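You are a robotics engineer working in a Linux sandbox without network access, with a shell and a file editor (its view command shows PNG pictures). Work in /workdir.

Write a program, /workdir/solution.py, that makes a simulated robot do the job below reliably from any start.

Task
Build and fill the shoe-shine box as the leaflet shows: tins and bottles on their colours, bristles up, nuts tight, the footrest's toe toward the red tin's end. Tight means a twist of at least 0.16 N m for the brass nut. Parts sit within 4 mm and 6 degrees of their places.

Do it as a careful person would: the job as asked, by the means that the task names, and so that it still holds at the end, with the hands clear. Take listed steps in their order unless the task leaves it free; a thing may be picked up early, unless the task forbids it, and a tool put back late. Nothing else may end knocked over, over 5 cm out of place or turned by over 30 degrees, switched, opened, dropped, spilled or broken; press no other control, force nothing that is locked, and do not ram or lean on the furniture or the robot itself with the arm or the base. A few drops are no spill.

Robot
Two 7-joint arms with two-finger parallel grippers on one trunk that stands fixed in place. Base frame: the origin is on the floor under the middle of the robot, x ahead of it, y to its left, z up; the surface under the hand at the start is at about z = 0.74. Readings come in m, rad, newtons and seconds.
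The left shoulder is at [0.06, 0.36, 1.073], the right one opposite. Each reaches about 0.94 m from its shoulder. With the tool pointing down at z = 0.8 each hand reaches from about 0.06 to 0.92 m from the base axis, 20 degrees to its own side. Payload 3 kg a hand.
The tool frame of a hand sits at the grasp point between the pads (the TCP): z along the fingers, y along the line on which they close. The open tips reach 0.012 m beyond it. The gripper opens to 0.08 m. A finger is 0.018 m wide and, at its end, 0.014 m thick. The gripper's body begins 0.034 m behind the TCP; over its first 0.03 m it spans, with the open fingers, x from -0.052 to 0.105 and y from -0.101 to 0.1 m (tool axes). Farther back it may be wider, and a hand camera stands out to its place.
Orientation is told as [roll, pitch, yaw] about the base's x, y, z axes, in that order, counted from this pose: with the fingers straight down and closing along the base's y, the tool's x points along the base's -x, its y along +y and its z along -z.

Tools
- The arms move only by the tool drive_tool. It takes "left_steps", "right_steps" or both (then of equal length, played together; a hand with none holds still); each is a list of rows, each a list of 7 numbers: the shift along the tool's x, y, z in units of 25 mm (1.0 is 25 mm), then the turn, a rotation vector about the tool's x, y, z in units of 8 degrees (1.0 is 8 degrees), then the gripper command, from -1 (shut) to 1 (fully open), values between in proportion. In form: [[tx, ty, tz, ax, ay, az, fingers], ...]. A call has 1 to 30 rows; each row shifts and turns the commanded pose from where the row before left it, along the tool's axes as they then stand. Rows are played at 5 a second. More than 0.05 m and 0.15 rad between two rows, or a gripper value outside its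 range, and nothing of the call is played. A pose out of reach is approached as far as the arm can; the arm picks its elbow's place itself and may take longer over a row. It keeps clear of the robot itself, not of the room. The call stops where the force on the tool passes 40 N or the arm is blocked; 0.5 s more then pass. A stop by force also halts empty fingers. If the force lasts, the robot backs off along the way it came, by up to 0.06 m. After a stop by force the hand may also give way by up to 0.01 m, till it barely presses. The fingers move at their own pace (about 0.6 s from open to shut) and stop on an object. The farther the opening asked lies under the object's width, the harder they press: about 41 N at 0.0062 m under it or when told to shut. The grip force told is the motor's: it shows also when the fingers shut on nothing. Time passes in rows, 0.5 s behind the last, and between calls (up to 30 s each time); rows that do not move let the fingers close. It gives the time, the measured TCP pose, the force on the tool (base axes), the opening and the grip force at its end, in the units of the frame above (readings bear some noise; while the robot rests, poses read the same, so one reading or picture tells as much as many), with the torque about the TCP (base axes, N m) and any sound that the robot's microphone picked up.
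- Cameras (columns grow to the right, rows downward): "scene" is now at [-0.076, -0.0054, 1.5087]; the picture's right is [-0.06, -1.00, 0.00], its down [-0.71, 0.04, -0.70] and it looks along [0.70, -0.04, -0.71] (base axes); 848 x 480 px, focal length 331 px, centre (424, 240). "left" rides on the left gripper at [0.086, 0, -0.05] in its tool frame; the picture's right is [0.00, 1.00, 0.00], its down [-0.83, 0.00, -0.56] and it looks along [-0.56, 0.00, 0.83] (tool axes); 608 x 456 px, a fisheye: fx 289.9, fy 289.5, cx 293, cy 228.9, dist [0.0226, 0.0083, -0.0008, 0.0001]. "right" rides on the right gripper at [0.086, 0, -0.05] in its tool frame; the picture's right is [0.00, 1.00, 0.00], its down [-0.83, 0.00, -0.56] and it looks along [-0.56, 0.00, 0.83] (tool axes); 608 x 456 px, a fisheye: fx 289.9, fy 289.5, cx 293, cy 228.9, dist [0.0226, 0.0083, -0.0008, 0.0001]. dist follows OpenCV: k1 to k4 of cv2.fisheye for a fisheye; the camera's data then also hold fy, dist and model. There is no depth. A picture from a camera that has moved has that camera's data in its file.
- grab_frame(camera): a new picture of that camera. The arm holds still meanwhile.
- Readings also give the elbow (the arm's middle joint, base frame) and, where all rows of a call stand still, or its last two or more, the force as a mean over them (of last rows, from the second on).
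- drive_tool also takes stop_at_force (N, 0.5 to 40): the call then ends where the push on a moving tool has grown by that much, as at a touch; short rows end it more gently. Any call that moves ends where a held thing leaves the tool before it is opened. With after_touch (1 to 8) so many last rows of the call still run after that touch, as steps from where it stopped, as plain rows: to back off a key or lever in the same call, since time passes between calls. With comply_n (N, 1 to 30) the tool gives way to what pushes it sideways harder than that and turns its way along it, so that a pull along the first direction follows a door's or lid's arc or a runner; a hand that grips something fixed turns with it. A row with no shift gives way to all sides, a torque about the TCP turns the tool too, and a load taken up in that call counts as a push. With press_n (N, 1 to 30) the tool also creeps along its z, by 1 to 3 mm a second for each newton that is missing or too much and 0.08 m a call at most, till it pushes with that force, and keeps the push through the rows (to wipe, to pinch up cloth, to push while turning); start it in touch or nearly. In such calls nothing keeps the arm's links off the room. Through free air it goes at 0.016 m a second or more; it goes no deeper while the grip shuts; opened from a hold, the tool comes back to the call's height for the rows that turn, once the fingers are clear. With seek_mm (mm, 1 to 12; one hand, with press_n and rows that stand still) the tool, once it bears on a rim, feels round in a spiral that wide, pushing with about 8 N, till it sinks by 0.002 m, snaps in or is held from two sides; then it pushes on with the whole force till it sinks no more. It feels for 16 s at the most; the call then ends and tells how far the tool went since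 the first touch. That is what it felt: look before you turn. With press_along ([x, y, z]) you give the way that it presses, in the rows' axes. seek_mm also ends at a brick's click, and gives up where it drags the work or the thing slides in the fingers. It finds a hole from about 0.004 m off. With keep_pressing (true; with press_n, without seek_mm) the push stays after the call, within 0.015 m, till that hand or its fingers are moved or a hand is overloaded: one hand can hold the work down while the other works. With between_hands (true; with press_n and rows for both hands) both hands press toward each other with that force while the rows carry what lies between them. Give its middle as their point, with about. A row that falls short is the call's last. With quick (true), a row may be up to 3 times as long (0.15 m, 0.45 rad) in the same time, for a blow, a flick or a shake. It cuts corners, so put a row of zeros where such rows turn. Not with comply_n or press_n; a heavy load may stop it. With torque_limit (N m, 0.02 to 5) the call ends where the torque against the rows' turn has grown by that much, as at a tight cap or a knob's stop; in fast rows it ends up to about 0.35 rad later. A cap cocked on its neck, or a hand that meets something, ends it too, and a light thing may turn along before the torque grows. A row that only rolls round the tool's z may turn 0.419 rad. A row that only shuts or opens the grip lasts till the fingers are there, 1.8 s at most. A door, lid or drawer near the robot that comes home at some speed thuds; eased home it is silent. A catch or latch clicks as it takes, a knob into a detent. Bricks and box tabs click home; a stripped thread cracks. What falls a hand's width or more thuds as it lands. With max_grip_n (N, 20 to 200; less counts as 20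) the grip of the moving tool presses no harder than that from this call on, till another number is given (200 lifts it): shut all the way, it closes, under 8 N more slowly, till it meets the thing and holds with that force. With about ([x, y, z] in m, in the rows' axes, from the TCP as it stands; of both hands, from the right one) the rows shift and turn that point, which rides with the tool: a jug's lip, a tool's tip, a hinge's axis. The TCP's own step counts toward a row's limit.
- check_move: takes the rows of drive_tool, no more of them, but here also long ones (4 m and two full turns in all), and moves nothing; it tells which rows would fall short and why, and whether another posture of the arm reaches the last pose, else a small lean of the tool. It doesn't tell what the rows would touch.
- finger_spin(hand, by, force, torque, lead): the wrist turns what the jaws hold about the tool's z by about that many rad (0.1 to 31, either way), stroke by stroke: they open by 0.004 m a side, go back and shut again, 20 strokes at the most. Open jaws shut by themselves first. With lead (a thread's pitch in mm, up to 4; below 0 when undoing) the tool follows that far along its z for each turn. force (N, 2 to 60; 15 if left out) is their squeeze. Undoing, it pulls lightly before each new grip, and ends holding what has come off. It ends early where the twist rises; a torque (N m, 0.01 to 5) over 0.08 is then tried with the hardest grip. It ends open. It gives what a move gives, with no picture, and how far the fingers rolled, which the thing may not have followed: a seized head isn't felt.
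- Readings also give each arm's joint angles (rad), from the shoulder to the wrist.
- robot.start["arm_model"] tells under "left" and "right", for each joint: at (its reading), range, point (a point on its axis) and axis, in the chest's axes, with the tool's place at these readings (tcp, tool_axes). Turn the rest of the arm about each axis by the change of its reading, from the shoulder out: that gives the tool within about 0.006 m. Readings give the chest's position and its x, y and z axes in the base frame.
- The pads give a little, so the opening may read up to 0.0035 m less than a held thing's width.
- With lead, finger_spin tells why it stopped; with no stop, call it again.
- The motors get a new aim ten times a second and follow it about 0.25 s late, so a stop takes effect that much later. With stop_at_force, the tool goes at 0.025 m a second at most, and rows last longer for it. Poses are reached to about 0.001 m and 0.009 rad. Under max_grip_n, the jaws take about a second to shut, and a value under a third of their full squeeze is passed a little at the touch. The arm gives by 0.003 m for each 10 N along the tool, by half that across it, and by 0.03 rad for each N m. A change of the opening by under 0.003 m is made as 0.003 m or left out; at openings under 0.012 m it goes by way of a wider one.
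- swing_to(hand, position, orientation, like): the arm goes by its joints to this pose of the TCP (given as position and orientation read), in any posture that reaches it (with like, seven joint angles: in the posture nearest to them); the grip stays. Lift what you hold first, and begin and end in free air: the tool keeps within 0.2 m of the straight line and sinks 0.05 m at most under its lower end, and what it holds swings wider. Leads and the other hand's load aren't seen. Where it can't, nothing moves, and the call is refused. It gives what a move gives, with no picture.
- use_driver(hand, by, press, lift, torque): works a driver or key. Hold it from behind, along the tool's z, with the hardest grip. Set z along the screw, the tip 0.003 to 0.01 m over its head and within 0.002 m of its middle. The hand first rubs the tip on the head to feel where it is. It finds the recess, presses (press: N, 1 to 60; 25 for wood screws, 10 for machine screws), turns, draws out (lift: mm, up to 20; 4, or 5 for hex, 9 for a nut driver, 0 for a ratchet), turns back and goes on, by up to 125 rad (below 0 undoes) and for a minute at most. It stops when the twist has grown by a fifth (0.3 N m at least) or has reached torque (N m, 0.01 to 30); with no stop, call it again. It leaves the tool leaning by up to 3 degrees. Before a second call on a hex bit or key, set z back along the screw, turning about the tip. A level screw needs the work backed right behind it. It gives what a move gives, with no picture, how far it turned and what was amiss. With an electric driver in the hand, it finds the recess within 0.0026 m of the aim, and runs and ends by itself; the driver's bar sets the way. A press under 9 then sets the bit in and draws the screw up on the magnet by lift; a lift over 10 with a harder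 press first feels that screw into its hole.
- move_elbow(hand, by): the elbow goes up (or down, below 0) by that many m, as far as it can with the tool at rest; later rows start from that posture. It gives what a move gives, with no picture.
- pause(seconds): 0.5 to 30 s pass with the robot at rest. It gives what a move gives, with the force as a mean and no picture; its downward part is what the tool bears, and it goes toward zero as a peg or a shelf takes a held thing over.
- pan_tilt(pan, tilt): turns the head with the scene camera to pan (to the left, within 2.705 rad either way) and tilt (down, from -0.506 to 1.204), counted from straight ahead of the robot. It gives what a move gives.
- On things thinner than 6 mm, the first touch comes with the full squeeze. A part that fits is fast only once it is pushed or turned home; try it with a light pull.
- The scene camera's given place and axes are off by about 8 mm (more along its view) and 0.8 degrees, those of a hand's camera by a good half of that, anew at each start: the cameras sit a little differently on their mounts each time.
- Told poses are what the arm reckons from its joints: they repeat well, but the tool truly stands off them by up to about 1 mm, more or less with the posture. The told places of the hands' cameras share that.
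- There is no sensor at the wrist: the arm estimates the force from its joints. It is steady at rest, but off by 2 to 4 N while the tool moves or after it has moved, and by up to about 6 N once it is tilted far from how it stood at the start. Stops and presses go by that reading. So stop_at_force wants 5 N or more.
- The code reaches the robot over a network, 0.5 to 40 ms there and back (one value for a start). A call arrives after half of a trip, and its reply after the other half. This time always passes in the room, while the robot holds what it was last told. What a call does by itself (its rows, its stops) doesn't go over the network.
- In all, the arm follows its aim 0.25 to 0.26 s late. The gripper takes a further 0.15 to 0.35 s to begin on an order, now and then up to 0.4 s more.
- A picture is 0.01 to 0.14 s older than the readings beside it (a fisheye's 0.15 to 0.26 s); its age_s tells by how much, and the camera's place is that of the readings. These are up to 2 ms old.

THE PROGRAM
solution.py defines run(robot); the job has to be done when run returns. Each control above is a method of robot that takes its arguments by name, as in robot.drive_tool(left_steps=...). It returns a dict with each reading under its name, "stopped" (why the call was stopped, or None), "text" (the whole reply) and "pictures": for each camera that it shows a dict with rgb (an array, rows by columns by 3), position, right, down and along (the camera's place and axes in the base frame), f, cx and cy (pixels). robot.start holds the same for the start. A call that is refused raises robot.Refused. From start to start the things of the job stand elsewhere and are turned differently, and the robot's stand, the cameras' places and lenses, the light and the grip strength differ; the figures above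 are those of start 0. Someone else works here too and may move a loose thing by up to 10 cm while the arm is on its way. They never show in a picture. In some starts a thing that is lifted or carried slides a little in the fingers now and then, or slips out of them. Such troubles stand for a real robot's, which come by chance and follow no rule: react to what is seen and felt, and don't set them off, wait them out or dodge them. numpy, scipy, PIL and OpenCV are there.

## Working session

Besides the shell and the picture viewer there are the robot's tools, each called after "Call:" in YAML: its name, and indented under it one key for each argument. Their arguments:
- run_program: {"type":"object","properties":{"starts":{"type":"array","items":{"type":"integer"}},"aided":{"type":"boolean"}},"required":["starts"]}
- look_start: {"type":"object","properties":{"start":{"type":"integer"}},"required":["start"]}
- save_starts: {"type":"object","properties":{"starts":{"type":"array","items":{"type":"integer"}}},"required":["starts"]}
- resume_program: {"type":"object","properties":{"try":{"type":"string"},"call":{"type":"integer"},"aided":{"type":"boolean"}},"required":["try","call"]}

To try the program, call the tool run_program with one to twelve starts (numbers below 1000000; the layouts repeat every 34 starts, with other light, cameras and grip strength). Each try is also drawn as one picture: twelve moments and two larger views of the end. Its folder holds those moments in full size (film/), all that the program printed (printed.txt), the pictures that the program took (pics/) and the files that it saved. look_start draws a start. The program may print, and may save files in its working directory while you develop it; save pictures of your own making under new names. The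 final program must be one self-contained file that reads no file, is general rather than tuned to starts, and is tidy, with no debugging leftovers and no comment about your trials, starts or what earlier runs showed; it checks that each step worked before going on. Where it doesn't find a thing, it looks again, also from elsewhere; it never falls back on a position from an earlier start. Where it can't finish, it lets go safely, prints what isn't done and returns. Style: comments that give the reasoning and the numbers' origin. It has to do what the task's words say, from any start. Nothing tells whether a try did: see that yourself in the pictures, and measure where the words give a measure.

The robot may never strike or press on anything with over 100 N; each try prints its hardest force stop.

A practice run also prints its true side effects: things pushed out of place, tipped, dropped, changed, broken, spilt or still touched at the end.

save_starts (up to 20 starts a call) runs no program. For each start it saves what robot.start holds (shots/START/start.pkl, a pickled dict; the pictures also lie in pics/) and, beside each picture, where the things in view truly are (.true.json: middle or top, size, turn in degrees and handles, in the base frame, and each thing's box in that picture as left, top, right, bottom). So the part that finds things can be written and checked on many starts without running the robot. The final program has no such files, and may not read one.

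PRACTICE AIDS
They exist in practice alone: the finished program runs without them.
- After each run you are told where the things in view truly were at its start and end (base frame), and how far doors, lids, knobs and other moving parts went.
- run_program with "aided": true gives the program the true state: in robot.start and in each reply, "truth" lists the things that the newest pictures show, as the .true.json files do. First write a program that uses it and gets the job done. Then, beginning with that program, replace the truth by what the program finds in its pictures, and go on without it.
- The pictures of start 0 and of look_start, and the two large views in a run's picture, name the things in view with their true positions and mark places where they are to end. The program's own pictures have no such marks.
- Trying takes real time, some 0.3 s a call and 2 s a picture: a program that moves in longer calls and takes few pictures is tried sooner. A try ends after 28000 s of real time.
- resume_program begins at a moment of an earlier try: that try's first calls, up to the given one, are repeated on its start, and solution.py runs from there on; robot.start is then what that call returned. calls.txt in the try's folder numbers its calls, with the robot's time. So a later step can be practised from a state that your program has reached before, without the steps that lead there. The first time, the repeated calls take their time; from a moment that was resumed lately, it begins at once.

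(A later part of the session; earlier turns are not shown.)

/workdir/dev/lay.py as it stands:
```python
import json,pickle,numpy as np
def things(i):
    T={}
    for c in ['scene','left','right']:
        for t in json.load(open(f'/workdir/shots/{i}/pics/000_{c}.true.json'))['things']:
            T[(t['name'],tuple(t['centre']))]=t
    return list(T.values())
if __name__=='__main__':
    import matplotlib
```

```bash
cd /workdir/dev; cat src/60_plan.py src/65_places.py; cat t21.py t22.py
```

```text
# ---------------------------------------------------------------------------
# Planning: which hand takes a thing, how, and by which way
# ---------------------------------------------------------------------------

SPARE = 5 * MM        # room on either side of a thing between the open fingers
RELEASE = 3 * MM      # the same when letting go, where the thing lies between them for sure
HOVER = 12 * MM       # a held thing waits this far above its holder while the camera checks both
RACK_MOUTH = 16 * MM  # the depth of the racks' slots
STAND_OFF = 55 * MM   # from this far back the hand's camera has the thing in the middle of its picture


class Grasp:
    """The tool's pose in a thing's axes. The fingers close along closing, and come along approach turned by lean about it."""

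    def __init__(self, point, closing, approach, lean, width, cost):
        y = np.array(closing, float)
        z = carry(frame(turn=y * lean * DEG), approach)
        self.pose = frame(np.array(point) * MM)
        self.pose[:3, :3] = np.stack([np.cross(y, z), y, z], 1)
        self.width, self.cost = width * MM, cost


def grasps_of(kind):
    """All the ways to hold a part. The cost prefers a square hold near its middle."""
    across, inward = (0, 1, 0), (0, 0, -1)
    slight, any_lean = range(-40, 41, 10), range(-150, 151, 10)
    if 'tin' in kind:
        ways = [((0, 0, z), lean, 51.5, (z - 19) / 6 + (lean / 25) ** 2) for z in (19, 21, 23) for lean in slight]
    elif 'bottle' in kind:
        ways = [((0, 0, z), lean, width, cost + min((lean / 45) ** 2, 1.5)) for lean in any_lean
                for z, width, cost in ((69, 21.6, 0.2), (47, 27.6, 0), (33, 27.6, 0), (14, 27.6, 0.5))]
    elif kind == 'dauber':
        ways = [((0, 0, z), lean, 15.3, cost + min((lean / 45) ** 2, 1.5)) for lean in any_lean
                for z, cost in ((50, 0.2), (42, 0), (31, 0.1))]
    elif kind == 'brush':
        ways = [((0, 0, z), lean, 27.5, (z - 15) / 4 + (lean / 25) ** 2) for z in (15, 17, 19, 21) for lean in slight]
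    elif kind == 'nut':
        ways = [((0, 0, z), lean, 26, (z - 15) / 4 + (lean / 20) ** 2) for z in (15, 17) for lean in slight]
    elif kind == 'bridge':
        ways = [((x, 0, z), lean, 36, (x / 40) ** 2 + (lean / 25) ** 2 + (z - 13) / 8)
                for x in (-40, -20, 0, 20, 40) for z in (13, 17.5, 20) for lean in slight]
    elif kind == 'footrest':
        ways = [((x, 0, 21), lean, 49 + 0.15 * x, (x / 20) ** 2 + (lean / 25) ** 2) for x in (-15, 0, 10) for lean in slight]
    else:
        length, thickness, height = 2 * SHAPES[kind].solids[0].corners.max(0) / MM * (1, 1, 0.5)
        ways = [((x, 0, height - depth), lean, thickness, (x / 70) ** 2 + (lean / 25) ** 2 + (4 - depth) / 10)
                for x in np.arange(-105, 106, 15) if abs(x) < length / 2 - 9 for depth in (-2, 4) for lean in slight]
    grasps = [Grasp(point, across, inward, lean, width, cost) for point, lean, width, cost in ways]
    if kind == 'footrest':
        # It has no symmetry that would turn the hand round. Tipped over, only its heel bar can be had.
        grasps += [Grasp(point, (0, -1, 0), inward, lean, width, cost) for point, lean, width, cost in ways]
        grasps += [Grasp((-33, y, z), (side, 0, 0), inward, lean, 4.5, 3 + (lean / 40) ** 2 + (z - 38) / 2 + abs(y) / 20)
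                   for side in (-1, 1) for lean in slight for y in (-10, 0, 10) for z in (38.5, 40, 41.5)]
    points = SHAPES[kind].points
    return [g for g in grasps if block_distance(carry(inverse(g.pose), points), padded_hand(g.width + 2 * SPARE)) > 0]


def symmetries_of(kind):
    """The turns about its own z that leave a part as it is."""
    step = 360 if kind == 'footrest' else 15 if is_round(kind) else 180
    return np.array([turn(z=angle * DEG) for angle in range(0, 360, step)])


GRASPS = {kind: grasps_of(kind) for kind in SHAPES}
SYMMETRIES = {kind: symmetries_of(kind) for kind in SHAPES}


class Leg:
    """One carry: an arm takes a thing with a grasp and sets it down at a goal.

    start and goal are the thing's poses, each turned by the symmetry that suits the arm. place is
    the place in the box that the goal stands for, or None if the thing is only set down for a new grip.
    """

    def __init__(self, cost, arm, grasp, start, goal):
        self.cost, self.arm, self.grasp, self.start, self.goal = cost, arm, grasp, start, goal
        self.place = None


def best_station(arm, obstacles, grasp, poses, efforts, spare):
    """Of a thing's like poses, the one at which the hand has it easiest: (cost, pose)."""
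    best = (np.inf, None)
    hand = padded_hand(grasp.width + 2 * spare)
    for k in np.argsort(efforts):
        if efforts[k] >= best[0]:
            break
        room = np.inf
        # The empty hand comes and goes along its fingers, the loaded one straight up and down.
        for back, up in ((0, 0), (12 * MM, 0), (30 * MM, 0), (STAND_OFF, 0), (0, 20 * MM)):
            room = min(room, obstacles.clearance(shift(z=up) @ poses[k] @ grasp.pose @ shift(z=-back), hand, 6 * MM))
            if room < 0.4 * MM:
                break
        else:
            best = min(best, (efforts[k] + (1 - room / (6 * MM)) ** 2, poses[k]), key=lambda found: found[0])
    return best


def plan_leg(arms, obstacles, kind, start, goal, rise, square=False, limit=np.inf):
    """The cheapest way under limit to carry a thing from start to goal, where it comes down from rise above.

    square asks for a grasp along the thing's own axis. Returns None if there is no way.
    """
    starts, goals = start @ SYMMETRIES[kind], goal @ SYMMETRIES[kind]
    options = []
    for arm in arms:
        for grasp in GRASPS[kind]:
            if not square or grasp.pose[2, 2] < -0.999:
                taking = np.maximum(arm.effort(starts @ grasp.pose), arm.effort(shift(z=30 * MM) @ starts @ grasp.pose))
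                setting = np.maximum(arm.effort(goals @ grasp.pose), arm.effort(shift(z=rise) @ goals @ grasp.pose))
                options.append((grasp.cost + taking.min() + setting.min(), arm, grasp, taking, setting))
    best = None
    for least, arm, grasp, taking, setting in sorted(options, key=lambda option: option[0]):
        if least >= limit:
            break
        set_cost, set_pose = best_station(arm, obstacles, grasp, goals, setting, RELEASE)
        if grasp.cost + taking.min() + set_cost < limit:
            take_cost, take_pose = best_station(arm, obstacles, grasp, starts, taking, SPARE)
            if grasp.cost + take_cost + set_cost < limit:
                best = Leg(grasp.cost + take_cost + set_cost, arm, grasp, take_pose, set_pose)
                limit = best.cost
    return best


def resting_poses(obstacles, thing, goal, lying):
    """Up to ten free places where a thing can wait for a new grip, upright or lying as it does now."""
    if thing.kind == 'footrest':
        poses = [SOCKETS, SOCKETS @ turn(z=np.pi)]
    else:
        poses = [pose for kind, pose in RACKS if kind == thing.kind]
    if poses:
        above_holder = bounding_block(thing.shape) + [0, 0, 0, 0, 20 * MM, 0]
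        return [pose for pose in poses if not lying and obstacles.clearance(pose, above_holder, standing=True) > 2 * MM]
    lean = turn(x=(94 if thing.kind == 'dauber' else 90) * DEG * lying)
    yaws = np.arange(0, 360, 60) if lying else [0] if is_round(thing.kind) else np.arange(0, 180, 45)
    stances = stances_of(thing.shape, lean, np.multiply(yaws, DEG))
    cells = level_grid(shift(z=BOARD_Z), (-0.175, 0.11), (-0.4, 0.41), 20 * MM).reshape(-1, 3)
    # Places on the way are best, and those near the robot, where the hands have the most choice.
    detour = np.linalg.norm(cells - thing.centre, axis=1) + np.linalg.norm(cells - goal[:3, 3], axis=1) + cells[:, 0]
    chosen = []
    for cell in cells[np.argsort(detour)]:
        free = [frame(cell) @ stance for stance in stances if ground(cell) == BOARD_Z and len(poses) < 10 + 8 * lying
                and all(np.linalg.norm(cell - other) > 50 * MM for other in chosen)
                and obstacles.clearance(frame(cell) @ stance, bounding_block(thing.shape), 16 * MM, standing=True) > 15 * MM]
        poses, chosen = poses + free, chosen + [cell] * bool(free)
    return poses


def plan_carry(arms, obstacles, thing, place, goal):
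    """The first leg of the cheapest way to bring a thing to its place, or None.

    If no one grasp suits both ends, the thing is stood up on the way, and a lying one that is hard
    to reach is first laid nearer. Each further leg counts as much as a quite awkward grasp.
    """
    kind, extra = thing.kind, 4
    onward = [(0, goal, place.mouth + HOVER, kind == 'nut')]
    best = plan_leg(arms, obstacles, kind, thing.pose, *onward[0][1:])
    total = np.inf
    if best:
        best.place, total = place, best.cost
    for lying in (False, True)[:1 + (kind == 'dauber' or 'bottle' in kind)]:
        if total < extra + 3 or (lying and best):
            break
        reached = []
        for pose in resting_poses(obstacles, thing, goal, lying):
            rest = total - extra
            for cost, *target in sorted(onward, key=lambda way: way[0])[:3]:
                leg = plan_leg(arms, obstacles, kind, pose, *target, limit=rest - cost)
                rest = cost + leg.cost if leg else rest
            if rest < total - extra:
                reached.append((rest + extra, pose, RACK_MOUTH + HOVER, False))
                leg = plan_leg(arms, obstacles, kind, thing.pose, pose, RACK_MOUTH + HOVER, limit=total - extra - rest)
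                if leg:
                    best, total = leg, leg.cost + extra + rest
        onward += reached
    return best


def viewpoint(arms, scene, target, distance, taken):
    """An arm and a tool pose for looking at a point, from another side than the views already taken."""
    # The fingers fill the lower part of the picture, so the point is put 14 degrees above its middle.
    camera, gaze = np.array([86, 0, -50]) * MM, unit(np.array([-0.35, 0, 0.94]))
    poses = np.array([turn(z=side * DEG) @ turn(y=lean * DEG) @ turn(z=yaw * DEG) @ DOWN for lean in (0, 15, 30, 45)
                      for side in range(0, 360 if lean else 1, 45) for yaw in range(0, 360, 30)])
    poses[:, :3, 3] = target - poses[:, :3, :3] @ (camera + distance * gaze)
    eyes = target - distance * poses[:, :3, :3] @ gaze
    costs = 4 * (1 - (eyes[:, 2] - target[2]) / distance) + sum(
        4 * np.exp(-np.sum((eyes - view.pose[:3, 3]) ** 2, 1) / (0.5 * distance) ** 2) for view in taken)
    options = [(cost, arm, k) for rank, arm in enumerate(arms) for k, cost in enumerate(costs + arm.effort(poses) + rank)]
    obstacles, hand = scene.obstacles(), padded_hand(FULL_OPENING)
    for cost, arm, k in sorted(options, key=lambda option: option[0]):
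        if np.isfinite(cost) and obstacles.clearance(poses[k], hand, 20 * MM) >= 20 * MM:
            return arm, poses[k]
    return None, None


def lean_and_yaw(arm, pose):
    """A tool pose as a lean from straight down (rotation vector) after a yaw, counted the way the wrist gets there."""
    axis = np.cross(-UP, pose[:3, 2])
    lean = unit(axis) * np.arctan2(np.linalg.norm(axis), -pose[2, 2])
    yaw = heading((frame(turn=-lean) @ pose @ DOWN)[:2, 0])
    expected = arm.posture(pose)[1] + heading(pose[:3, 3] - arm.shoulder)
    return lean, expected + wrapped(yaw - expected)


def route(arm, obstacles, goal):
    """Poses that lead the tool up, across at the lowest height that keeps clear of everything, and down to goal."""
    start = arm.aim
    (lean_a, yaw_a), (lean_b, yaw_b) = lean_and_yaw(arm, start), lean_and_yaw(arm, goal)
    count = int(max(np.linalg.norm(goal[:2, 3] - start[:2, 3]) / (20 * MM),
                    (abs(yaw_b - yaw_a) + np.linalg.norm(lean_b - lean_a)) / (7 * DEG))) + 2
    level = [frame(start[:3, 3] + share * (goal[:3, 3] - start[:3, 3]), lean_a + share * (lean_b - lean_a))
             @ turn(z=yaw_a + share * (yaw_b - yaw_a)) @ DOWN for share in np.linspace(0, 1, count)]
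    hand = padded_hand(max(arm.opening, arm.gap))

    def free(pose):
        return obstacles.clearance(pose, hand) >= 8 * MM and (
            not arm.load or obstacles.clearance(pose @ arm.hold, bounding_block(arm.load.shape)) >= 11 * MM)

    # The empty hand keeps over the height of a bottle, in case one has been moved into its way.
    for height in np.arange(max(min(start[2, 3], goal[2, 3]), 0 if arm.load else 0.09), 0.42, 15 * MM):
        across = [arm.within_reach(shift(z=max(0, height - pose[2, 3])) @ pose) for pose in level]
        if all(free(pose) for pose in across):
            # The arm follows a quarter of a second late; a row at rest keeps it from cutting a corner.
            return [across[0]] + across + [across[-1], goal]
    raise Trouble('no free way for the hand')
# ---------------------------------------------------------------------------
# The leaflet's steps
# ---------------------------------------------------------------------------


class Place:
    """Where a part belongs. mouth is the height over its seat at which the part first meets its holder."""

    def __init__(self, kind, x, y, z, yaw, mouth):
        self.kind, self.mouth = kind, mouth * MM
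        self.seat = shift(x * MM, y * MM, z * MM) @ turn(z=yaw * DEG)
        self.tries = 0

    def filler(self, scene):
        return next((thing for thing in scene.things if thing.place is self), None)

    def goal(self, scene):
        """The part's pose there. Boards have about 1 mm of play, so what goes on them follows them as they stand."""
        nominal = scene.base.pose @ self.seat
        placed = [t for t in scene.things if t.place]
        studs = [carry(t.pose, (0, 0, STUD_TOP * MM)) for t in placed if t.kind == 'end board']
        bridges = [t.pose for t in placed if t.kind == 'bridge']
        if self.kind == 'bridge' and len(studs) == 2:
            middle, along = np.mean(studs, 0), studs[0] - studs[1]
        elif self.kind == 'nut' and len(studs) == 2:
            middle, along = min(studs, key=lambda stud: np.linalg.norm(stud - nominal[:3, 3])), nominal[:3, 0]
        elif self.kind == 'footrest' and bridges:
            middle, along = bridges[0][:3, 3], bridges[0][:3, 0]
        else:
            return nominal
        return frame((*middle[:2], nominal[2, 3]), (0, 0, heading(along * np.sign(along @ nominal[:3, 0]))))

    def holds(self, scene, thing):
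        """Whether a part sits here. The holders keep a seated part within 3 mm; the job allows 4 mm and 6 degrees."""
        off = inverse(self.goal(scene)) @ thing.pose
        skew = tilt(off) if is_round(self.kind) else min(apart(off @ like, np.eye(4))[1] for like in SYMMETRIES[self.kind])
        return np.linalg.norm(off[:3, 3]) < 3.8 * MM and skew < 5 * DEG


def leaflet_steps():
    """The places, step by step. Within a step the order is free; the far side comes first, while it is easy to reach."""

    def seats(*kinds):
        return [Place(kind, *SEATS[kind], 0, 90, FRAME_HEIGHT) for kind in kinds]

    deck = END_HEIGHT + BRIDGE_HEIGHT
    return [seats('red tin', 'brown tin', 'black tin'),
            seats('brush', 'dauber', 'blue bottle', 'white bottle'),
            [Place('divider', 0, 0, 0, 90, FORK_HEIGHT)],
            [Place('side board', x, 0, 0, 90, POST_HEIGHT) for x in (76, -76)],
            [Place('end board', 0, y, 0, 0, POST_HEIGHT) for y in (-STUD_Y, STUD_Y)],
            [Place('bridge', 0, 0, END_HEIGHT, 90, STUD_TOP - END_HEIGHT)],
            [Place('nut', 0, y, deck, 0, STUD_TOP - deck) for y in (-STUD_Y, STUD_Y)],
            # The toe points to the red tin's end.
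            [Place('footrest', 0, 0, deck, 90 * np.sign(SEATS['red tin'][1]), PEG_LENGTH)]]


def choose_leg(arms, scene, places):
    """The next carry toward filling one of these places: (place, thing, leg)."""
    for place in places:
        goal = place.goal(scene)
        parts = [t for t in scene.things if t.kind == place.kind and not t.place and t.pose is not None]
        plans = [(t, plan_carry(arms, scene.obstacles(t), t, place, goal)) for t in parts]
        plans = [(t, leg) for t, leg in plans if leg]
        if plans:
            return place, *min(plans, key=lambda plan: plan[1].cost + 4 * (plan[1].place is None))
    # Hemmed in or in the way: a loose neighbour that bars the hand is put aside first.
    loose = [t for t in scene.things if not t.place and t.pose is not None]
    for place, thing, other in itertools.product(places, loose, loose):
        goal = place.goal(scene)
        near = min(np.linalg.norm(other.centre - point) for point in (thing.centre, goal[:3, 3])) < other.shape.radius + 0.13
        if thing.kind == place.kind and other is not thing and near and plan_carry(
                arms, scene.obstacles(thing, other), thing, place, goal):
            obstacles = scene.obstacles(other)
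            for pose in resting_poses(obstacles, other, other.pose, False)[::-1]:
                if leg := plan_leg(arms, obstacles, other.kind, other.pose, pose, RACK_MOUTH + HOVER):
                    return place, other, leg
    return places[0], None, None
from lib import *
from lay import things
class FR: start={'left_position':[0,0,0],'left_orientation':[0,0,0],'right_position':[0,0,0],'right_orientation':[0,0,0],'left_finger_gap':.03,'right_finger_gap':.03}
def world(i):
    tr=things(i); c=[t for t in tr if t['name']=='bridge board'][0]['centre']; B=shift(c[0]+.16,c[1],.767)
    A=[Arm(FR,s) for s in ('right','left')]
    for a in A: a.box=B
    sc=Scene(); sc.leaflet.pose=shift(.165,0.03,-.026)
    f=glob.glob(f'/workdir/dev/s_*start{i}.pkl')
    if f:
        P,sc.leaflet.pose=pickle.load(open(f[0],'rb'))
        for t,(k,T) in zip(sc.things,P): t.pose=T
        return A,sc,B
    for t in tr:
        k=NAMES[t['name']]; c=carry(inverse(B),t['centre'])+(0,0,.001)
        if any(w.kind==k and w.pose is not None and np.linalg.norm(w.centre-c)<.006 for w in sc.things): continue
        w=[w for w in sc.things if w.kind==k and w.pose is None][0]
        R=turn(z=t['yaw']*DEG)
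        if t['tilt']>80: R=turn(y=t['tilt']*DEG)
        w.pose=frame(c)@R@frame(-w.shape.centre)
        if t['tilt']>80: sc.leaflet.pose=shift(.18,0.08,-.026)
    return A,sc,B
if __name__=='__main__':
  for i in map(int,sys.argv[1:]):
    A,sc,B=world(i); t=time.time(); out=[]; worst=0
    for step in leaflet_steps():
        while P:=[p for p in step if not p.filler(sc)]:
            t1=time.time(); place,th,L=choose_leg(A,sc,P); worst=max(worst,time.time()-t1)
            if not L or len(out)>30: out.append(f'{place.kind}: NONE!!!'); th=[w for w in sc.things if w.kind==place.kind and not w.place][0]; th.pose=place.goal(sc); th.place=place; continue
            g=L.grasp.pose
            if L.cost>3.5 or not L.place or tilt(th.pose)>.2: out.append(f"{th.kind}:{L.arm.side[0]} {L.cost:.1f} t{tilt(th.pose)/DEG:.0f} g{(g[:3,3]*1000).round().astype(int).tolist()} l{np.arccos(-g[2,2])/DEG:.0f}"+('' if L.place else f' via{(L.goal[:2,3]*1000).round()} t{tilt(L.goal)/DEG:.0f}'))
            a=L.arm; a.told_aim=a.box@shift(z=.03)@L.start@g; a.load,a.hold,a.opening=th,inverse(g),0
            route(a,sc.obstacles(th),shift(z=(place.mouth if L.place else RACK_MOUTH)+HOVER)@L.goal@g)
            th.pose=L.goal; th.place=L.place
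    print(i,B[:2,3],'%.0fs max %.0f'%(time.time()-t,worst),' | '.join(out),flush=True)
from t21 import *
for i,kind in ((23,'dauber'),(0,'dauber'),(22,'white bottle'),(18,'white bottle'),(33,'white bottle'),(10,'white bottle')):
    A,sc,B=world(i); th=[t for t in sc.things if t.kind==kind][0]
    for t in sc.things:
        if 'tin' in t.kind or t.kind=='brush': t.pose=shift(*np.array(SEATS[t.kind])*MM)@ALONG_Y
    ob=sc.obstacles(th); a=A[0]; print(i,kind,B[:2,3],th.centre*1000,th.pose[:3,2],len(GRASPS[kind]),len(ob.points))
    t0=time.time(); res={}
    for g in GRASPS[kind]:
        st=th.pose@SYMMETRIES[kind]; e=a.effort(st@g.pose)
        if np.isfinite(e).any():
            c,_=best_station(a,ob,g,st,e,SPARE); lean=round(np.arctan2(-g.pose[0,2],-g.pose[2,2])/DEG)
            res.setdefault(round(g.pose[2,3]*1000),[]).append(f'{lean}:'+('x' if np.isinf(c) else '%.1f'%c))
    for k,v in res.items(): print('   ',k,' '.join(v))
    print('   %.1fs'%(time.time()-t0))
    if i==23:
        for nm,P in (('goal',shift(.041,-.001)),('spot',shift(-.1,-.25,BOARD_Z))):
            res={}
            for g in GRASPS[kind]:
                st=P@SYMMETRIES[kind]; e=a.effort(st@g.pose)
                if np.isfinite(e).any():
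                    c,_=best_station(a,ob,g,st,e,RELEASE); lean=round(np.arctan2(-g.pose[0,2],-g.pose[2,2])/DEG)
                    res.setdefault(round(g.pose[2,3]*1000),[]).append(f'{lean}:'+('x' if np.isinf(c) else '%.1f'%c))
            for k,v in res.items(): print('   ',nm,k,' '.join(v))
```

```bash
cd /workdir/dev; cat x2.py; cat lib.py; cat t19.py t15.py
```

```text
import pickle,time
np.set_printoptions(suppress=True,precision=2,linewidth=200)
NAMES={'small black polish tin':'black tin','small brown polish tin':'brown tin','small red polish tin':'red tin','white lotion bottle':'white bottle','blue lotion bottle':'blue bottle','round dauber':'dauber','buffing brush':'brush','bridge board':'bridge','cast footrest':'footrest','brass nut':'nut','pale divider':'divider','side board':'side board','end board':'end board'}
def log(*a):
    with open('log.txt','a') as f: print(*a,file=f)
def down(p,yaw=0,pitch=0): return shift(*np.array(p)*MM)@turn(z=yaw*DEG)@turn(y=pitch*DEG)@DOWN
def st(a,tag,goal=None):
    r=a.reading; P=a.pose
    log(tag,'t=%.1f'%r['time'],*(('p',P[:3,3]*1000) if goal is None else ('err',(P[:3,3]-goal[:3,3])*1000,rotation_vector(P@inverse(goal))/DEG)),'F',a.read('wrist_force'),'gap',a.gap,a.read('grasp_force'),(r['stopped'] or '')[:100])
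N=[0]
class Job:
    def __init__(s,robot):
        s.robot=robot; s.arms=[Arm(robot,h) for h in ('right','left')]
        for a in s.arms: a.drive([down((420,420*a.sign,1080))])
        robot.pause(seconds=.5); r=robot.grab_frame(camera='scene')
        sc,G=match_base(View(r['pictures']['scene'],np.eye(4)),shift(.7,-.05,.766),0.25,np.arange(-20,21,5)*DEG,4*MM)
        for a in s.arms:
            a.box=G; v=G[:2,3]-[0.06,0.36*a.sign]; az=heading(v)/DEG; u=np.r_[unit(v),0]; vs=[]
            a.drive([down(-120*u+[0,0,260],az)])
            for dy,pitch,back,up in [(0,-10,0.14,0.17),(75,10,0.09,0.2),(0,22,0.10,0.2),(-75,10,0.09,0.2)]:
                back=max(back,np.linalg.norm(v)-(0.66 if pitch>15 else 0.74)); a.drive([down((-back*u+[0,0,up])*1000,az+dy,pitch)]); vs.append(a.look())
            B,sup=calibrate(vs,np.eye(4)); a.box=a.home=G@B; log(a.side,a.box[:3,3]*1000,sup)
            a.park=inverse(a.box)@down((420,420*a.sign,1080)); a.drive([a.park])
        c=[t for t in r['truth'] if t['name']=='bridge board'][0]['centre']; s.B=B=shift(c[0]+.16,c[1],.766)
        s.fixed=[Thing('base',np.eye(4),BASE),Thing('f',np.eye(4),FITTINGS),Thing('bin',np.eye(4),BIN),Thing('leaflet',shift(.165,0,-.026),LEAFLET)]
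        s.things=[]
        for t in r['truth']:
            k=NAMES[t['name']]; s.things.append(Thing(k,inverse(B)@frame(t['centre'],(0,0,t['yaw']*DEG))@frame(-SHAPES[k].centre))); s.things[-1].odd=t['tilt']>0
    def obst(s,th=None): return Obstacles(s.fixed+[t for t in s.things if t is not th])
    def others(s,*th): return [(t.shape,t.pose) for t in s.things+s.fixed[:1] if t not in th]
    def look(s,a,name,held=None,H=None):
        a.box=a.home; a.call('pause',seconds=.5); r=s.robot.grab_frame(camera=a.side); s.truth=r['truth']
        v=View(r['pictures'][a.side],a.mount,[(hand_shape(a.gap),a.pose)]); v.told=inverse(a.box)@v.told
        if held: held.pose=a.pose@H
        c=np.clip(a.pose[:3,3],BASE.low,BASE.high)
        x,e,sup=fit([(v,BASE,lambda x:nudged(np.eye(4),x[:3],x[3:],c))],[MM]*3+[.15*DEG]*3,1.4,s.others(s.fixed[0]))
        X=nudged(np.eye(4),x[:3],x[3:],c); a.box=a.box@X; v.told=inverse(X)@v.told; v.in_front=[(hand_shape(a.gap),a.pose)]
        log('  reg',x[:3]*1000,x[3:]/DEG,'%.2f'%sup)
        N[0]+=1; pickle.dump(dict(view=v.__dict__|dict(in_front=[],smooth=None,slopes=None,rgb=v.rgb.astype(np.uint8)),tool=a.pose,gap=a.gap,things=[(t.kind,t.pose) for t in s.things],H=H),open(f'v_{N[0]:03d}_{name}.pkl','wb'))
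        return v
    def cmp(s,th,tag):
        c=[carry(inverse(s.B),t['centre']) for t in s.truth if NAMES[t['name']]==th.kind]
        if c: log('  ',tag,'est-true',min([(th.centre-q)*1000 for q in c],key=np.linalg.norm))
    def put(s,kind,goal,mouth,press=10):
        best=None
        for th in [w for w in s.things if w.kind==kind and not w.placed]:
            L=None if th.odd else plan_leg(s.arms,s.obst(th),kind,th.pose,goal(),mouth+.012,(lambda a,g:g.pose[2,2]<-.999) if kind=='nut' else (lambda a,g:True))
            if L and (best is None or L.cost<best[1].cost): best=(th,L)
        if not best: log(kind,'NO PLAN'); return
        th,L=best; a=L.arm; G=L.grasp.pose; S=th.shape; nm=kind.replace(' ','')
        log('==',kind,a.side,'%.1f'%L.cost,G[:3,3]*1000,'lean %.0f'%(np.arccos(-G[2,2])/DEG))
        for o in s.arms:
            if o is not a and apart(o.pose,o.park)[0]>.02: o.move(route(o,s.obst(),o.aim,o.park,o.opening))
        a.opening=L.grasp.width+2*SPARE; T=L.start
        a.move(route(a,s.obst(),a.aim,T@G@shift(z=-STAND_OFF),a.opening))
        v=s.look(a,nm+'_pre')
        x,e,sup=fit([(v,S,lambda x:nudged(T,x[:3],x[3:]))],[3*MM,3*MM,1*MM,.005,.005,1e-4 if is_round(kind) else .02],others=s.others(th)); th.pose=T=nudged(T,x[:3],x[3:]); log('  fit',x*1000,'%.2f'%sup); s.cmp(th,'pre')
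        a.settle(T@G@shift(z=-.035),.8*MM)
        a.drive([T@G],step=4*MM,stop_at_force=8); st(a,'  at',T@G)
        a.grip(0); st(a,'  shut',T@G)
        D=inverse(a.pose)@T@G; H=frame(D[:3,3]*(1,0,1),rotation_vector(D)*(0,1,0))@inverse(G)
        a.move([shift(z=.03)@a.aim],step=8*MM)
        sym=inverse(goal())@L.goal; W=goal()@sym@inverse(H)
        a.move(route(a,s.obst(th),a.aim,shift(z=mouth+.012)@W,a.gap,(S,H)),step=25*MM); st(a,'  over',shift(z=mouth+.012)@W)
        v=s.look(a,nm+'_hover',th,H); P=a.pose
        x,e,sup=fit([(v,S,lambda x:P@frame(x[:3],x[3:])@H)],[3*MM,.5*MM,3*MM,.5*DEG,3*DEG,(2 if kind=='footrest' else .5)*DEG],others=s.others(th)); H=frame(x[:3],x[3:])@H
        log('  inhand',x[:3]*1000,x[3:]/DEG,'sd',e[:3]*1000,e[3:]/DEG,'%.2f'%sup); th.pose=P@H; s.cmp(th,'hover')
        for ref in s.things:
            if ref.placed and ((ref.kind=='end board' and kind in('bridge','nut')) or (ref.kind=='bridge' and kind=='footrest')):
                R=ref.pose; x,e,sup=fit([(v,ref.shape,lambda x:nudged(R,x[:3],x[3:]))],[.5*MM]*3+[.2*DEG]*3,2,others=s.others(ref)); ref.pose=nudged(R,x[:3],x[3:]); log('  ref',ref.kind,x[:3]*1000,x[3:]/DEG,'%.2f'%sup)
        W=goal()@sym@inverse(H)
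        a.settle(shift(z=mouth+.005)@W); st(a,'  settled',shift(z=mouth+.005)@W)
        dn=[float(q) for q in -a.pose[2,:3]]
        if kind=='nut':
            why=a.drive([shift(z=-.008)@a.aim],step=1*MM,stop_at_force=5); st(a,'  touch',W)
            for k in range(3):
                a.call('finger_spin',hand=a.side,by=31,lead=1.0,torque=.25,force=20); st(a,'  spin',W); log(a.reading['text'][:700].split('left_position')[0]); log({k:v for k,v in a.reading.items() if not k.startswith(('left_','right_','chest','truth','pictures','text','head'))})
                a.told_aim=a.told
                s.look(a,nm+'_spun'); s.cmp(th,'spun')
            a.opening=a.gap
        else:
            why=a.drive([shift(z=-min(.011,mouth+.004))@a.aim],step=1.5*MM,stop_at_force=6); st(a,'  touch',W)
            if why or a.read('wrist_force')[2]>5:
                s.look(a,nm+'_stuck',th,H)
                a.drive([a.aim]*5,press_n=press,seek_mm=3,press_along=dn); a.told_aim=a.told; st(a,'  seek',W); log({k:v for k,v in a.reading.items() if not k.startswith(('left_','right_','chest','truth','pictures','text','head'))})
            a.drive([shift(z=W[2,3]-a.aim[2,3]-.0025)@a.aim],step=2.5*MM,stop_at_force=12); st(a,'  down',W)
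        th.pose=a.pose@H if kind!='nut' else goal()
        a.grip(L.grasp.width+2*RELEASE)
        a.move([a.aim@shift(z=-.025)],step=8*MM); a.move([a.aim@shift(z=-.035)])
        v=s.look(a,nm+'_done'); T=th.pose
        x,e,sup=fit([(v,S,lambda x:nudged(T,x[:3],x[3:]))],[1*MM]*3+[.5*DEG]*3,3,others=s.others(th)); th.pose=nudged(T,x[:3],x[3:]); th.placed=True
        log('  done',(th.pose[:3,3]-goal()[:3,3])*1000,rotation_vector(th.pose@inverse(goal()@sym))/DEG,'%.2f'%sup); s.cmp(th,'done')
def run(robot):
    j=Job(robot)
    for k in ('red tin','brown tin','black tin','brush','dauber','blue bottle','white bottle'): j.put(k,lambda:shift(*np.array(SEATS[k])*MM)@ALONG_Y,.007)
    j.put('divider',lambda:ALONG_Y,.016)
    for x in (.076,-.076): j.put('side board',lambda:shift(x)@ALONG_Y,.042)
    for y in (-.128,.128): j.put('end board',lambda:shift(0,y),.042)
    def stud(sg): return carry([t for t in j.things if t.kind=='end board' and t.pose[1,3]*sg>0][0].pose,(0,0,.138))
    j.put('bridge',lambda:frame((stud(1)+stud(-1))/2*(1,1,0)+(0,0,.11),(0,0,heading(stud(1)-stud(-1)))),.028)
    for sg in (-1,1): j.put('nut',lambda:frame(stud(sg)*(1,1,0)+(0,0,.124)),.014)
    def br():
        T=[t for t in j.things if t.kind=='bridge'][0].pose
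        return frame(T[:3,3]*(1,1,0)+(0,0,.124),(0,0,heading(T[:3,0]*-np.sign(T[1,0]))))
    j.put('footrest',br,.012)
    for a in j.arms: a.move(route(a,j.obst(),a.aim,a.park,a.opening))
import glob, os, pickle, sys, time
for _f in sorted(glob.glob('/workdir/dev/src/[0-8]*.py')):
    exec(compile(open(_f).read(), _f, 'exec'))
from vis0 import load, sheet
from explib import rot_of
np.set_printoptions(suppress=True, linewidth=200, precision=3)
def overlay(view, items, zoom=3, crop=None, others=(), gamma=0.7, size=None):
    pts=[Sighting(view,s,T,others,3) for s,T in items]
    allp=np.vstack([p.pixels for p in pts])
    if crop is None:
        if len(allp)==0: return np.zeros((10,10,3),np.uint8)
        lo=allp.min(0)-12; hi=allp.max(0)+12
    else: lo,hi=np.array(crop[:2],float),np.array(crop[2:],float)
    if size:
        c=(lo+hi)/2; zoom=min(size[0]/(hi-lo)[0],size[1]/(hi-lo)[1]); lo=c-np.array(size)/zoom/2; hi=c+np.array(size)/zoom/2
    w,h=np.round((hi-lo)*zoom).astype(int)
    A=np.array([[zoom,0,-lo[0]*zoom],[0,zoom,-lo[1]*zoom]])
    im=cv2.warpAffine(view.rgb,A,(int(w),int(h)),flags=cv2.INTER_CUBIC)
    im=(255*(np.clip(im,0,255)/255)**gamma).astype(np.uint8)
    for p in pts:
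        for q,s in zip(p.pixels,p.silhouette):
            cv2.circle(im,tuple(np.round((q-lo)*zoom*16).astype(int).tolist()),20,(0,255,0) if s else (0,255,255),-1,cv2.LINE_AA,4)
    return im
def d6(d): return frame(d[:3],d[3:6])

def shapefit(build, par, free, obs, blur=(2,1.5,1.1,0.8,0.7,0.7), psd=2.0, verbose=True, maxpts=None):
    """obs: list of dict(view, key, T, others); blocks: obs with the same key share a pose nudge (sd given), same mkey share a mount nudge"""
    global spread, SKIN_STEP, circle
    sp0, ss0, ci0 = spread, SKIN_STEP, circle
    SKIN_STEP=1.0
    rec=[]
    def sp_rec(a,b,step):
        o=sp0(a,b,step); rec.append(len(o)); return o
    def ci_rec(r,x=0.,y=0.):
        o=ci0(r,x,y); rec.append(len(o)); return o
    def sp_play(a,b,step):
        n=next(it); return a+(b-a)*((np.arange(n)+.5)/n)[:,None]
    def ci_play(r,x=0.,y=0.):
        n=next(it); an=np.arange(n)*2*np.pi/n; return np.c_[np.cos(an),np.sin(an)]*r*(1+(np.pi/n)**2/3)+(x,y)
    par=dict(par); p0=dict(par)
    keys={}
    for o in obs:
        for k in ('key','mkey'):
            if o.get(k) is not None: keys.setdefault(o[k],len(keys))
    nf=len(free); N=nf+6*len(keys); acc=np.zeros(N); sd=np.full(N,float(psd))
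    for o in obs:
        if o.get('key') is not None: i=nf+6*keys[o['key']]; sd[i:i+6]=o['sd']
        if o.get('mkey') is not None: i=nf+6*keys[o['mkey']]; sd[i:i+6]=o['msd']
    for near in blur:
        rec.clear(); spread,circle=sp_rec,ci_rec; S=build(**par); D=[]
        for k in free:
            it=iter(rec); spread,circle=sp_play,ci_play
            D.append((build(**{**par,k:par[k]+0.01}).edges[:,:3]-S.edges[:,:3])/0.01)
        spread,circle=sp0,ci0
        look={}
        for i,e in enumerate(S.edges): look[e[:3].tobytes()]=i
        Js=[];O=[];C=[];W=[]
        for o in obs:
            v=o['view']; s=Sighting(v,S,o['T'],o.get('others',()),round(2.5*near+1))
            if len(s.points)==0: continue
            idx=np.array([look[p.tobytes()] for p in s.points]); L=inverse(v.pose)@o['T']
            J=np.zeros((len(idx),N),np.float32)
            for j in range(nf): J[:,j]=np.sum((v.pixels(carry(L,s.points+D[j][idx]*0.01))-s.pixels)*s.normals,1)/0.01
            for j,e in enumerate(np.eye(6)*1e-5):
                if o.get('key') is not None: J[:,nf+6*keys[o['key']]+j]=s.moved(inverse(v.pose)@nudged(o['T'],e[:3],e[3:]))/1e-5
                if o.get('mkey') is not None: J[:,nf+6*keys[o['mkey']]+j]=s.moved(inverse(d6(e))@L)/1e-5
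            Js.append(J*sd.astype(np.float32));O.append(s.offsets);C.append(s.clarity);W.append(s.weights)
        import scipy.sparse as sps
        J=sps.vstack([sps.csr_matrix(j) for j in Js]).astype(float).tocsr();O=np.vstack(O);C=np.vstack(C);W=np.concatenate(W); ch=np.zeros(N)
        for _ in range(15):
            m=O-(J@ch)[:,None]; pull=C*np.exp(-.5*(m/near)**2); pull*=(W/(pull.sum(1)+.25))[:,None]
            A=(J.T@J.multiply((pull.sum(1)/(4*near**2))[:,None])).toarray()+np.eye(N)
            ch=np.linalg.solve(A,J.T@(pull*O).sum(1)/(4*near**2)-acc)
        acc+=ch; d=ch*sd
        for j,k in enumerate(free): par[k]+=d[j]
        done=set()
        for o in obs:
            if o.get('key') is not None and id(o['T']) not in done:
                done.add(id(o['T'])); e=d[nf+6*keys[o['key']]:][:6]; o['T'][:]=nudged(o['T'],e[:3],e[3:])
            if o.get('mkey') is not None and id(o['view'].mount) not in done:
                done.add(id(o['view'].mount)); o['view'].mount[:]=o['view'].mount@d6(d[nf+6*keys[o['mkey']]:][:6])
    err=np.sqrt(np.diag(np.linalg.inv(A)))*sd
    SKIN_STEP=ss0
    if verbose:
        print('support',np.average((C*np.exp(-.5*m**2)).max(1),weights=W).round(3),' '.join(f'{k}={par[k]:.2f}({err[j]:.2f})' for j,k in enumerate(free)))
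    return par
def toolpose(d,h): 
    T=np.eye(4); T[:3,:3]=rot_of(d['reading'][h+'_orientation']); T[:3,3]=d['reading'][h+'_position']; return T
def crude_hand(d,h):
    g=d['reading'][h+'_finger_gap']*500
    return [(Shape(block(-11,11,g-1,g+18,-12,13),block(-11,11,g+3,g+27,-36,-10),block(-11,11,-g+1,-g-18,-12,13),block(-11,11,-g-3,-g-27,-36,-10),block(-24,24,-103,103,-105,-32)),toolpose(d,h))]
RUNS=['007_start6','007_start12']+['009_start%d'%i for i in (0,7,10,17,18,23,24,25)]+['010_start%d'%i for i in (2,9,16,22,30,33)]
def truth(run):
    from lay import things
    return things(int(run.split('start')[1])%34)
def truebase(run):
    c=[t for t in truth(run) if t['name']=='bridge board'][0]['centre']; return shift(c[0]+.16,c[1],.766)
def getview(run,name,M):
    d=load(run,name); h='left' if name[0] in 'lr' and not name.startswith('right') else 'right'
    v=View(d['pic'],M,crude_hand(d,h)); v.tool=toolpose(d,h); v.gap=d['reading'][h+'_finger_gap']; return v
NAMES={'small black polish tin':'black tin','small brown polish tin':'brown tin','small red polish tin':'red tin','white lotion bottle':'white bottle','blue lotion bottle':'blue bottle','round dauber':'dauber','buffing brush':'brush','bridge board':'bridge','cast footrest':'footrest','brass nut':'nut','pale divider':'divider','side board':'side board','end board':'end board'}
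def calib(run,h='right'): return pickle.load(open('/workdir/dev/cal.pkl','rb'))[run,h]
def tpose(t,run,h='right'):
    B,_=calib(run,h); S=SHAPES[NAMES[t['name']]]
    return B@inverse(truebase(run))@frame(t['centre'],(0,0,t['yaw']*DEG))@frame(-S.centre)
from t15 import *
ims=[]
for run in RUNS[int(sys.argv[1])::2]:
    t0=time.time(); V=views_of(run); sc=Scene(); g=V[0].gain
    C=[boxview(run,'right_c%d'%i,'right') for i in range(4)]+[boxview(run,'left_c%d'%i,'left') for i in range(4)]
    for v in C: v.gain=g
    for t,(k,P) in zip(sc.things[10:],RACKS): t.pose=P
    ok=sc.find_leaflet(C); L=sc.leaflet.pose; sup=fitted(C,LEAFLET,L,(1,1,1,.1,.1,.1),sc.others())[1]; t1=time.time()-t0
    ims+=[cv2.resize(overlay(C[i],[(LEAFLET,L)],crop=(0,150,608,456),zoom=1),(400,200)) for i in (2,5)]
    sc.search(sc.lost,V,(-.245,.21,-.57,-.1)); out=''
    for t in sc.things[:10]:
        if t.pose is None: out+=f' {t.kind}:LOST'; continue
        d,tt=min((np.linalg.norm(tc(u,run)-t.centre-(0,0,.001)),u['tilt']) for u in truth(run) if NAMES[u['name']]==t.kind)
        l=likeness(V,t.shape,t.pose,sc.others(t))[0]
        if d>.0035 or abs(tt-tilt(t.pose)/DEG)>4 or l<.5: out+=' %s: d%.0f t%.0f/%.0f l%.2f'%(t.kind,d*1000,tilt(t.pose)/DEG,tt,l)
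    print(run,'%.0f %.0fs'%(t1,time.time()-t0),'leaf',(L[:2,3]*1000).round(),'%.1f %.2f'%(heading(L[:,0])/DEG,sup),out,flush=True)
    pickle.dump(([(t.kind,t.pose) for t in sc.things],L),open(f'/tmp/s_{run}.pkl','wb'))
sheet(f'/tmp/a{sys.argv[1]}.png',ims,4)
from lib import *
def boxview(run,n,h):
    B,M=calib(run,h); v=getview(run,n,M); v.told=inverse(B)@v.told; v.in_front=[(hand_shape(v.gap),inverse(B)@v.tool)]; return v
def views_of(run,names=('s0','s1','s2','s3')):
    V=[boxview(run,n,'right') for n in names]; C=[boxview(run,'right_c%d'%i,'right') for i in range(4)]
    g=level_grid(shift(z=BOARD_Z),(-.195,.125),(-.43,-.16),.008).reshape(-1,3)
    gain=BOARD_COLOUR/np.median(np.vstack([sample(v.smooth,v.project(g[v.clear(g)])[None])[0] for v in C if v.clear(g).any()]),0)
    for v in V: v.gain=gain; v.evidence=evidence_of(v)
    return V
def tc(t,run): return carry(inverse(truebase(run)),t['centre'])
LE={'tin':[(0,0),(24,0)],'bottle':[(0,0),(90,0),(30,0)],'dauber':[(0,0),(90,0)],'nut':[(0,0),(24,0)],'brush':[(0,0),(20,0)],'footrest':[(0,0),(52,0),(-52,0)]}
if __name__=='__main__':
  for run in RUNS[int(sys.argv[1])::2]:
    t0=time.time(); V=views_of(run); print(run,'%.1f'%(time.time()-t0)); out=[]
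    for kind in ['red tin','brown tin','black tin','blue bottle','white bottle','dauber','nut','brush','footrest']:
        S=SHAPES[kind]; cands=[]; t0=time.time()
        for a,b in LE[kind.split()[-1]]:
            r=S.radius*(abs(np.sin(a*DEG)) if is_round(kind) else 1); n=max(1,int(2*np.pi*r/.007))
            st=stances_of(S,turn(x=a*DEG),np.arange(n)*2*np.pi/n)
            for i,P in enumerate(sweep(V,S,st,(-.245,.2,-.57,-.1),lambda p:np.unique(np.minimum(ground(p),BOARD_Z)),4)):
                c=carry(P,S.centre); x,e,sup=fit([(v,S,lambda x:nudged(P,x[:3],x[3:],c)) for v in V],[3*MM]*3+[.1,.1,.07])
                P=nudged(P,x[:3],x[3:],c); q,w=likeness(V,S,P,()); cs=carry(P,S.corners)
                d=min(np.linalg.norm(tc(t,run)-carry(P,S.centre)) for t in truth(run) if NAMES[t['name']]==kind)
                cands.append((q[0]+.4*q[1],q,w,a,i,d,tilt(P)/DEG,(cs[:,2]-ground(cs)).min(),P))
        cands.sort(key=lambda c:-c[0]); tt=[t['tilt'] for t in truth(run) if NAMES[t['name']]==kind]
        f=lambda c:'%.2f(%.2f,%.2f) m%d#%d d%.0f t%.0f z%.0f'%(c[0],*c[1],c[3],c[4],c[5]*1000,c[6],c[7]*1000)
        good=[c for c in cands if c[5]<.008]; bad=[c for c in cands if c[5]>=.008]
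        print('  %-12s'%kind,tt,'%.0fs'%(time.time()-t0),f(good[0]) if good else 'NONE','|',f(bad[0]) if bad else '', '<<<' if not good or bad and bad[0][0]>good[0][0]-.1 else '',flush=True)
        out.append((kind,cands))
    pickle.dump(out,open(f'/tmp/c_{run}.pkl','wb'))
```

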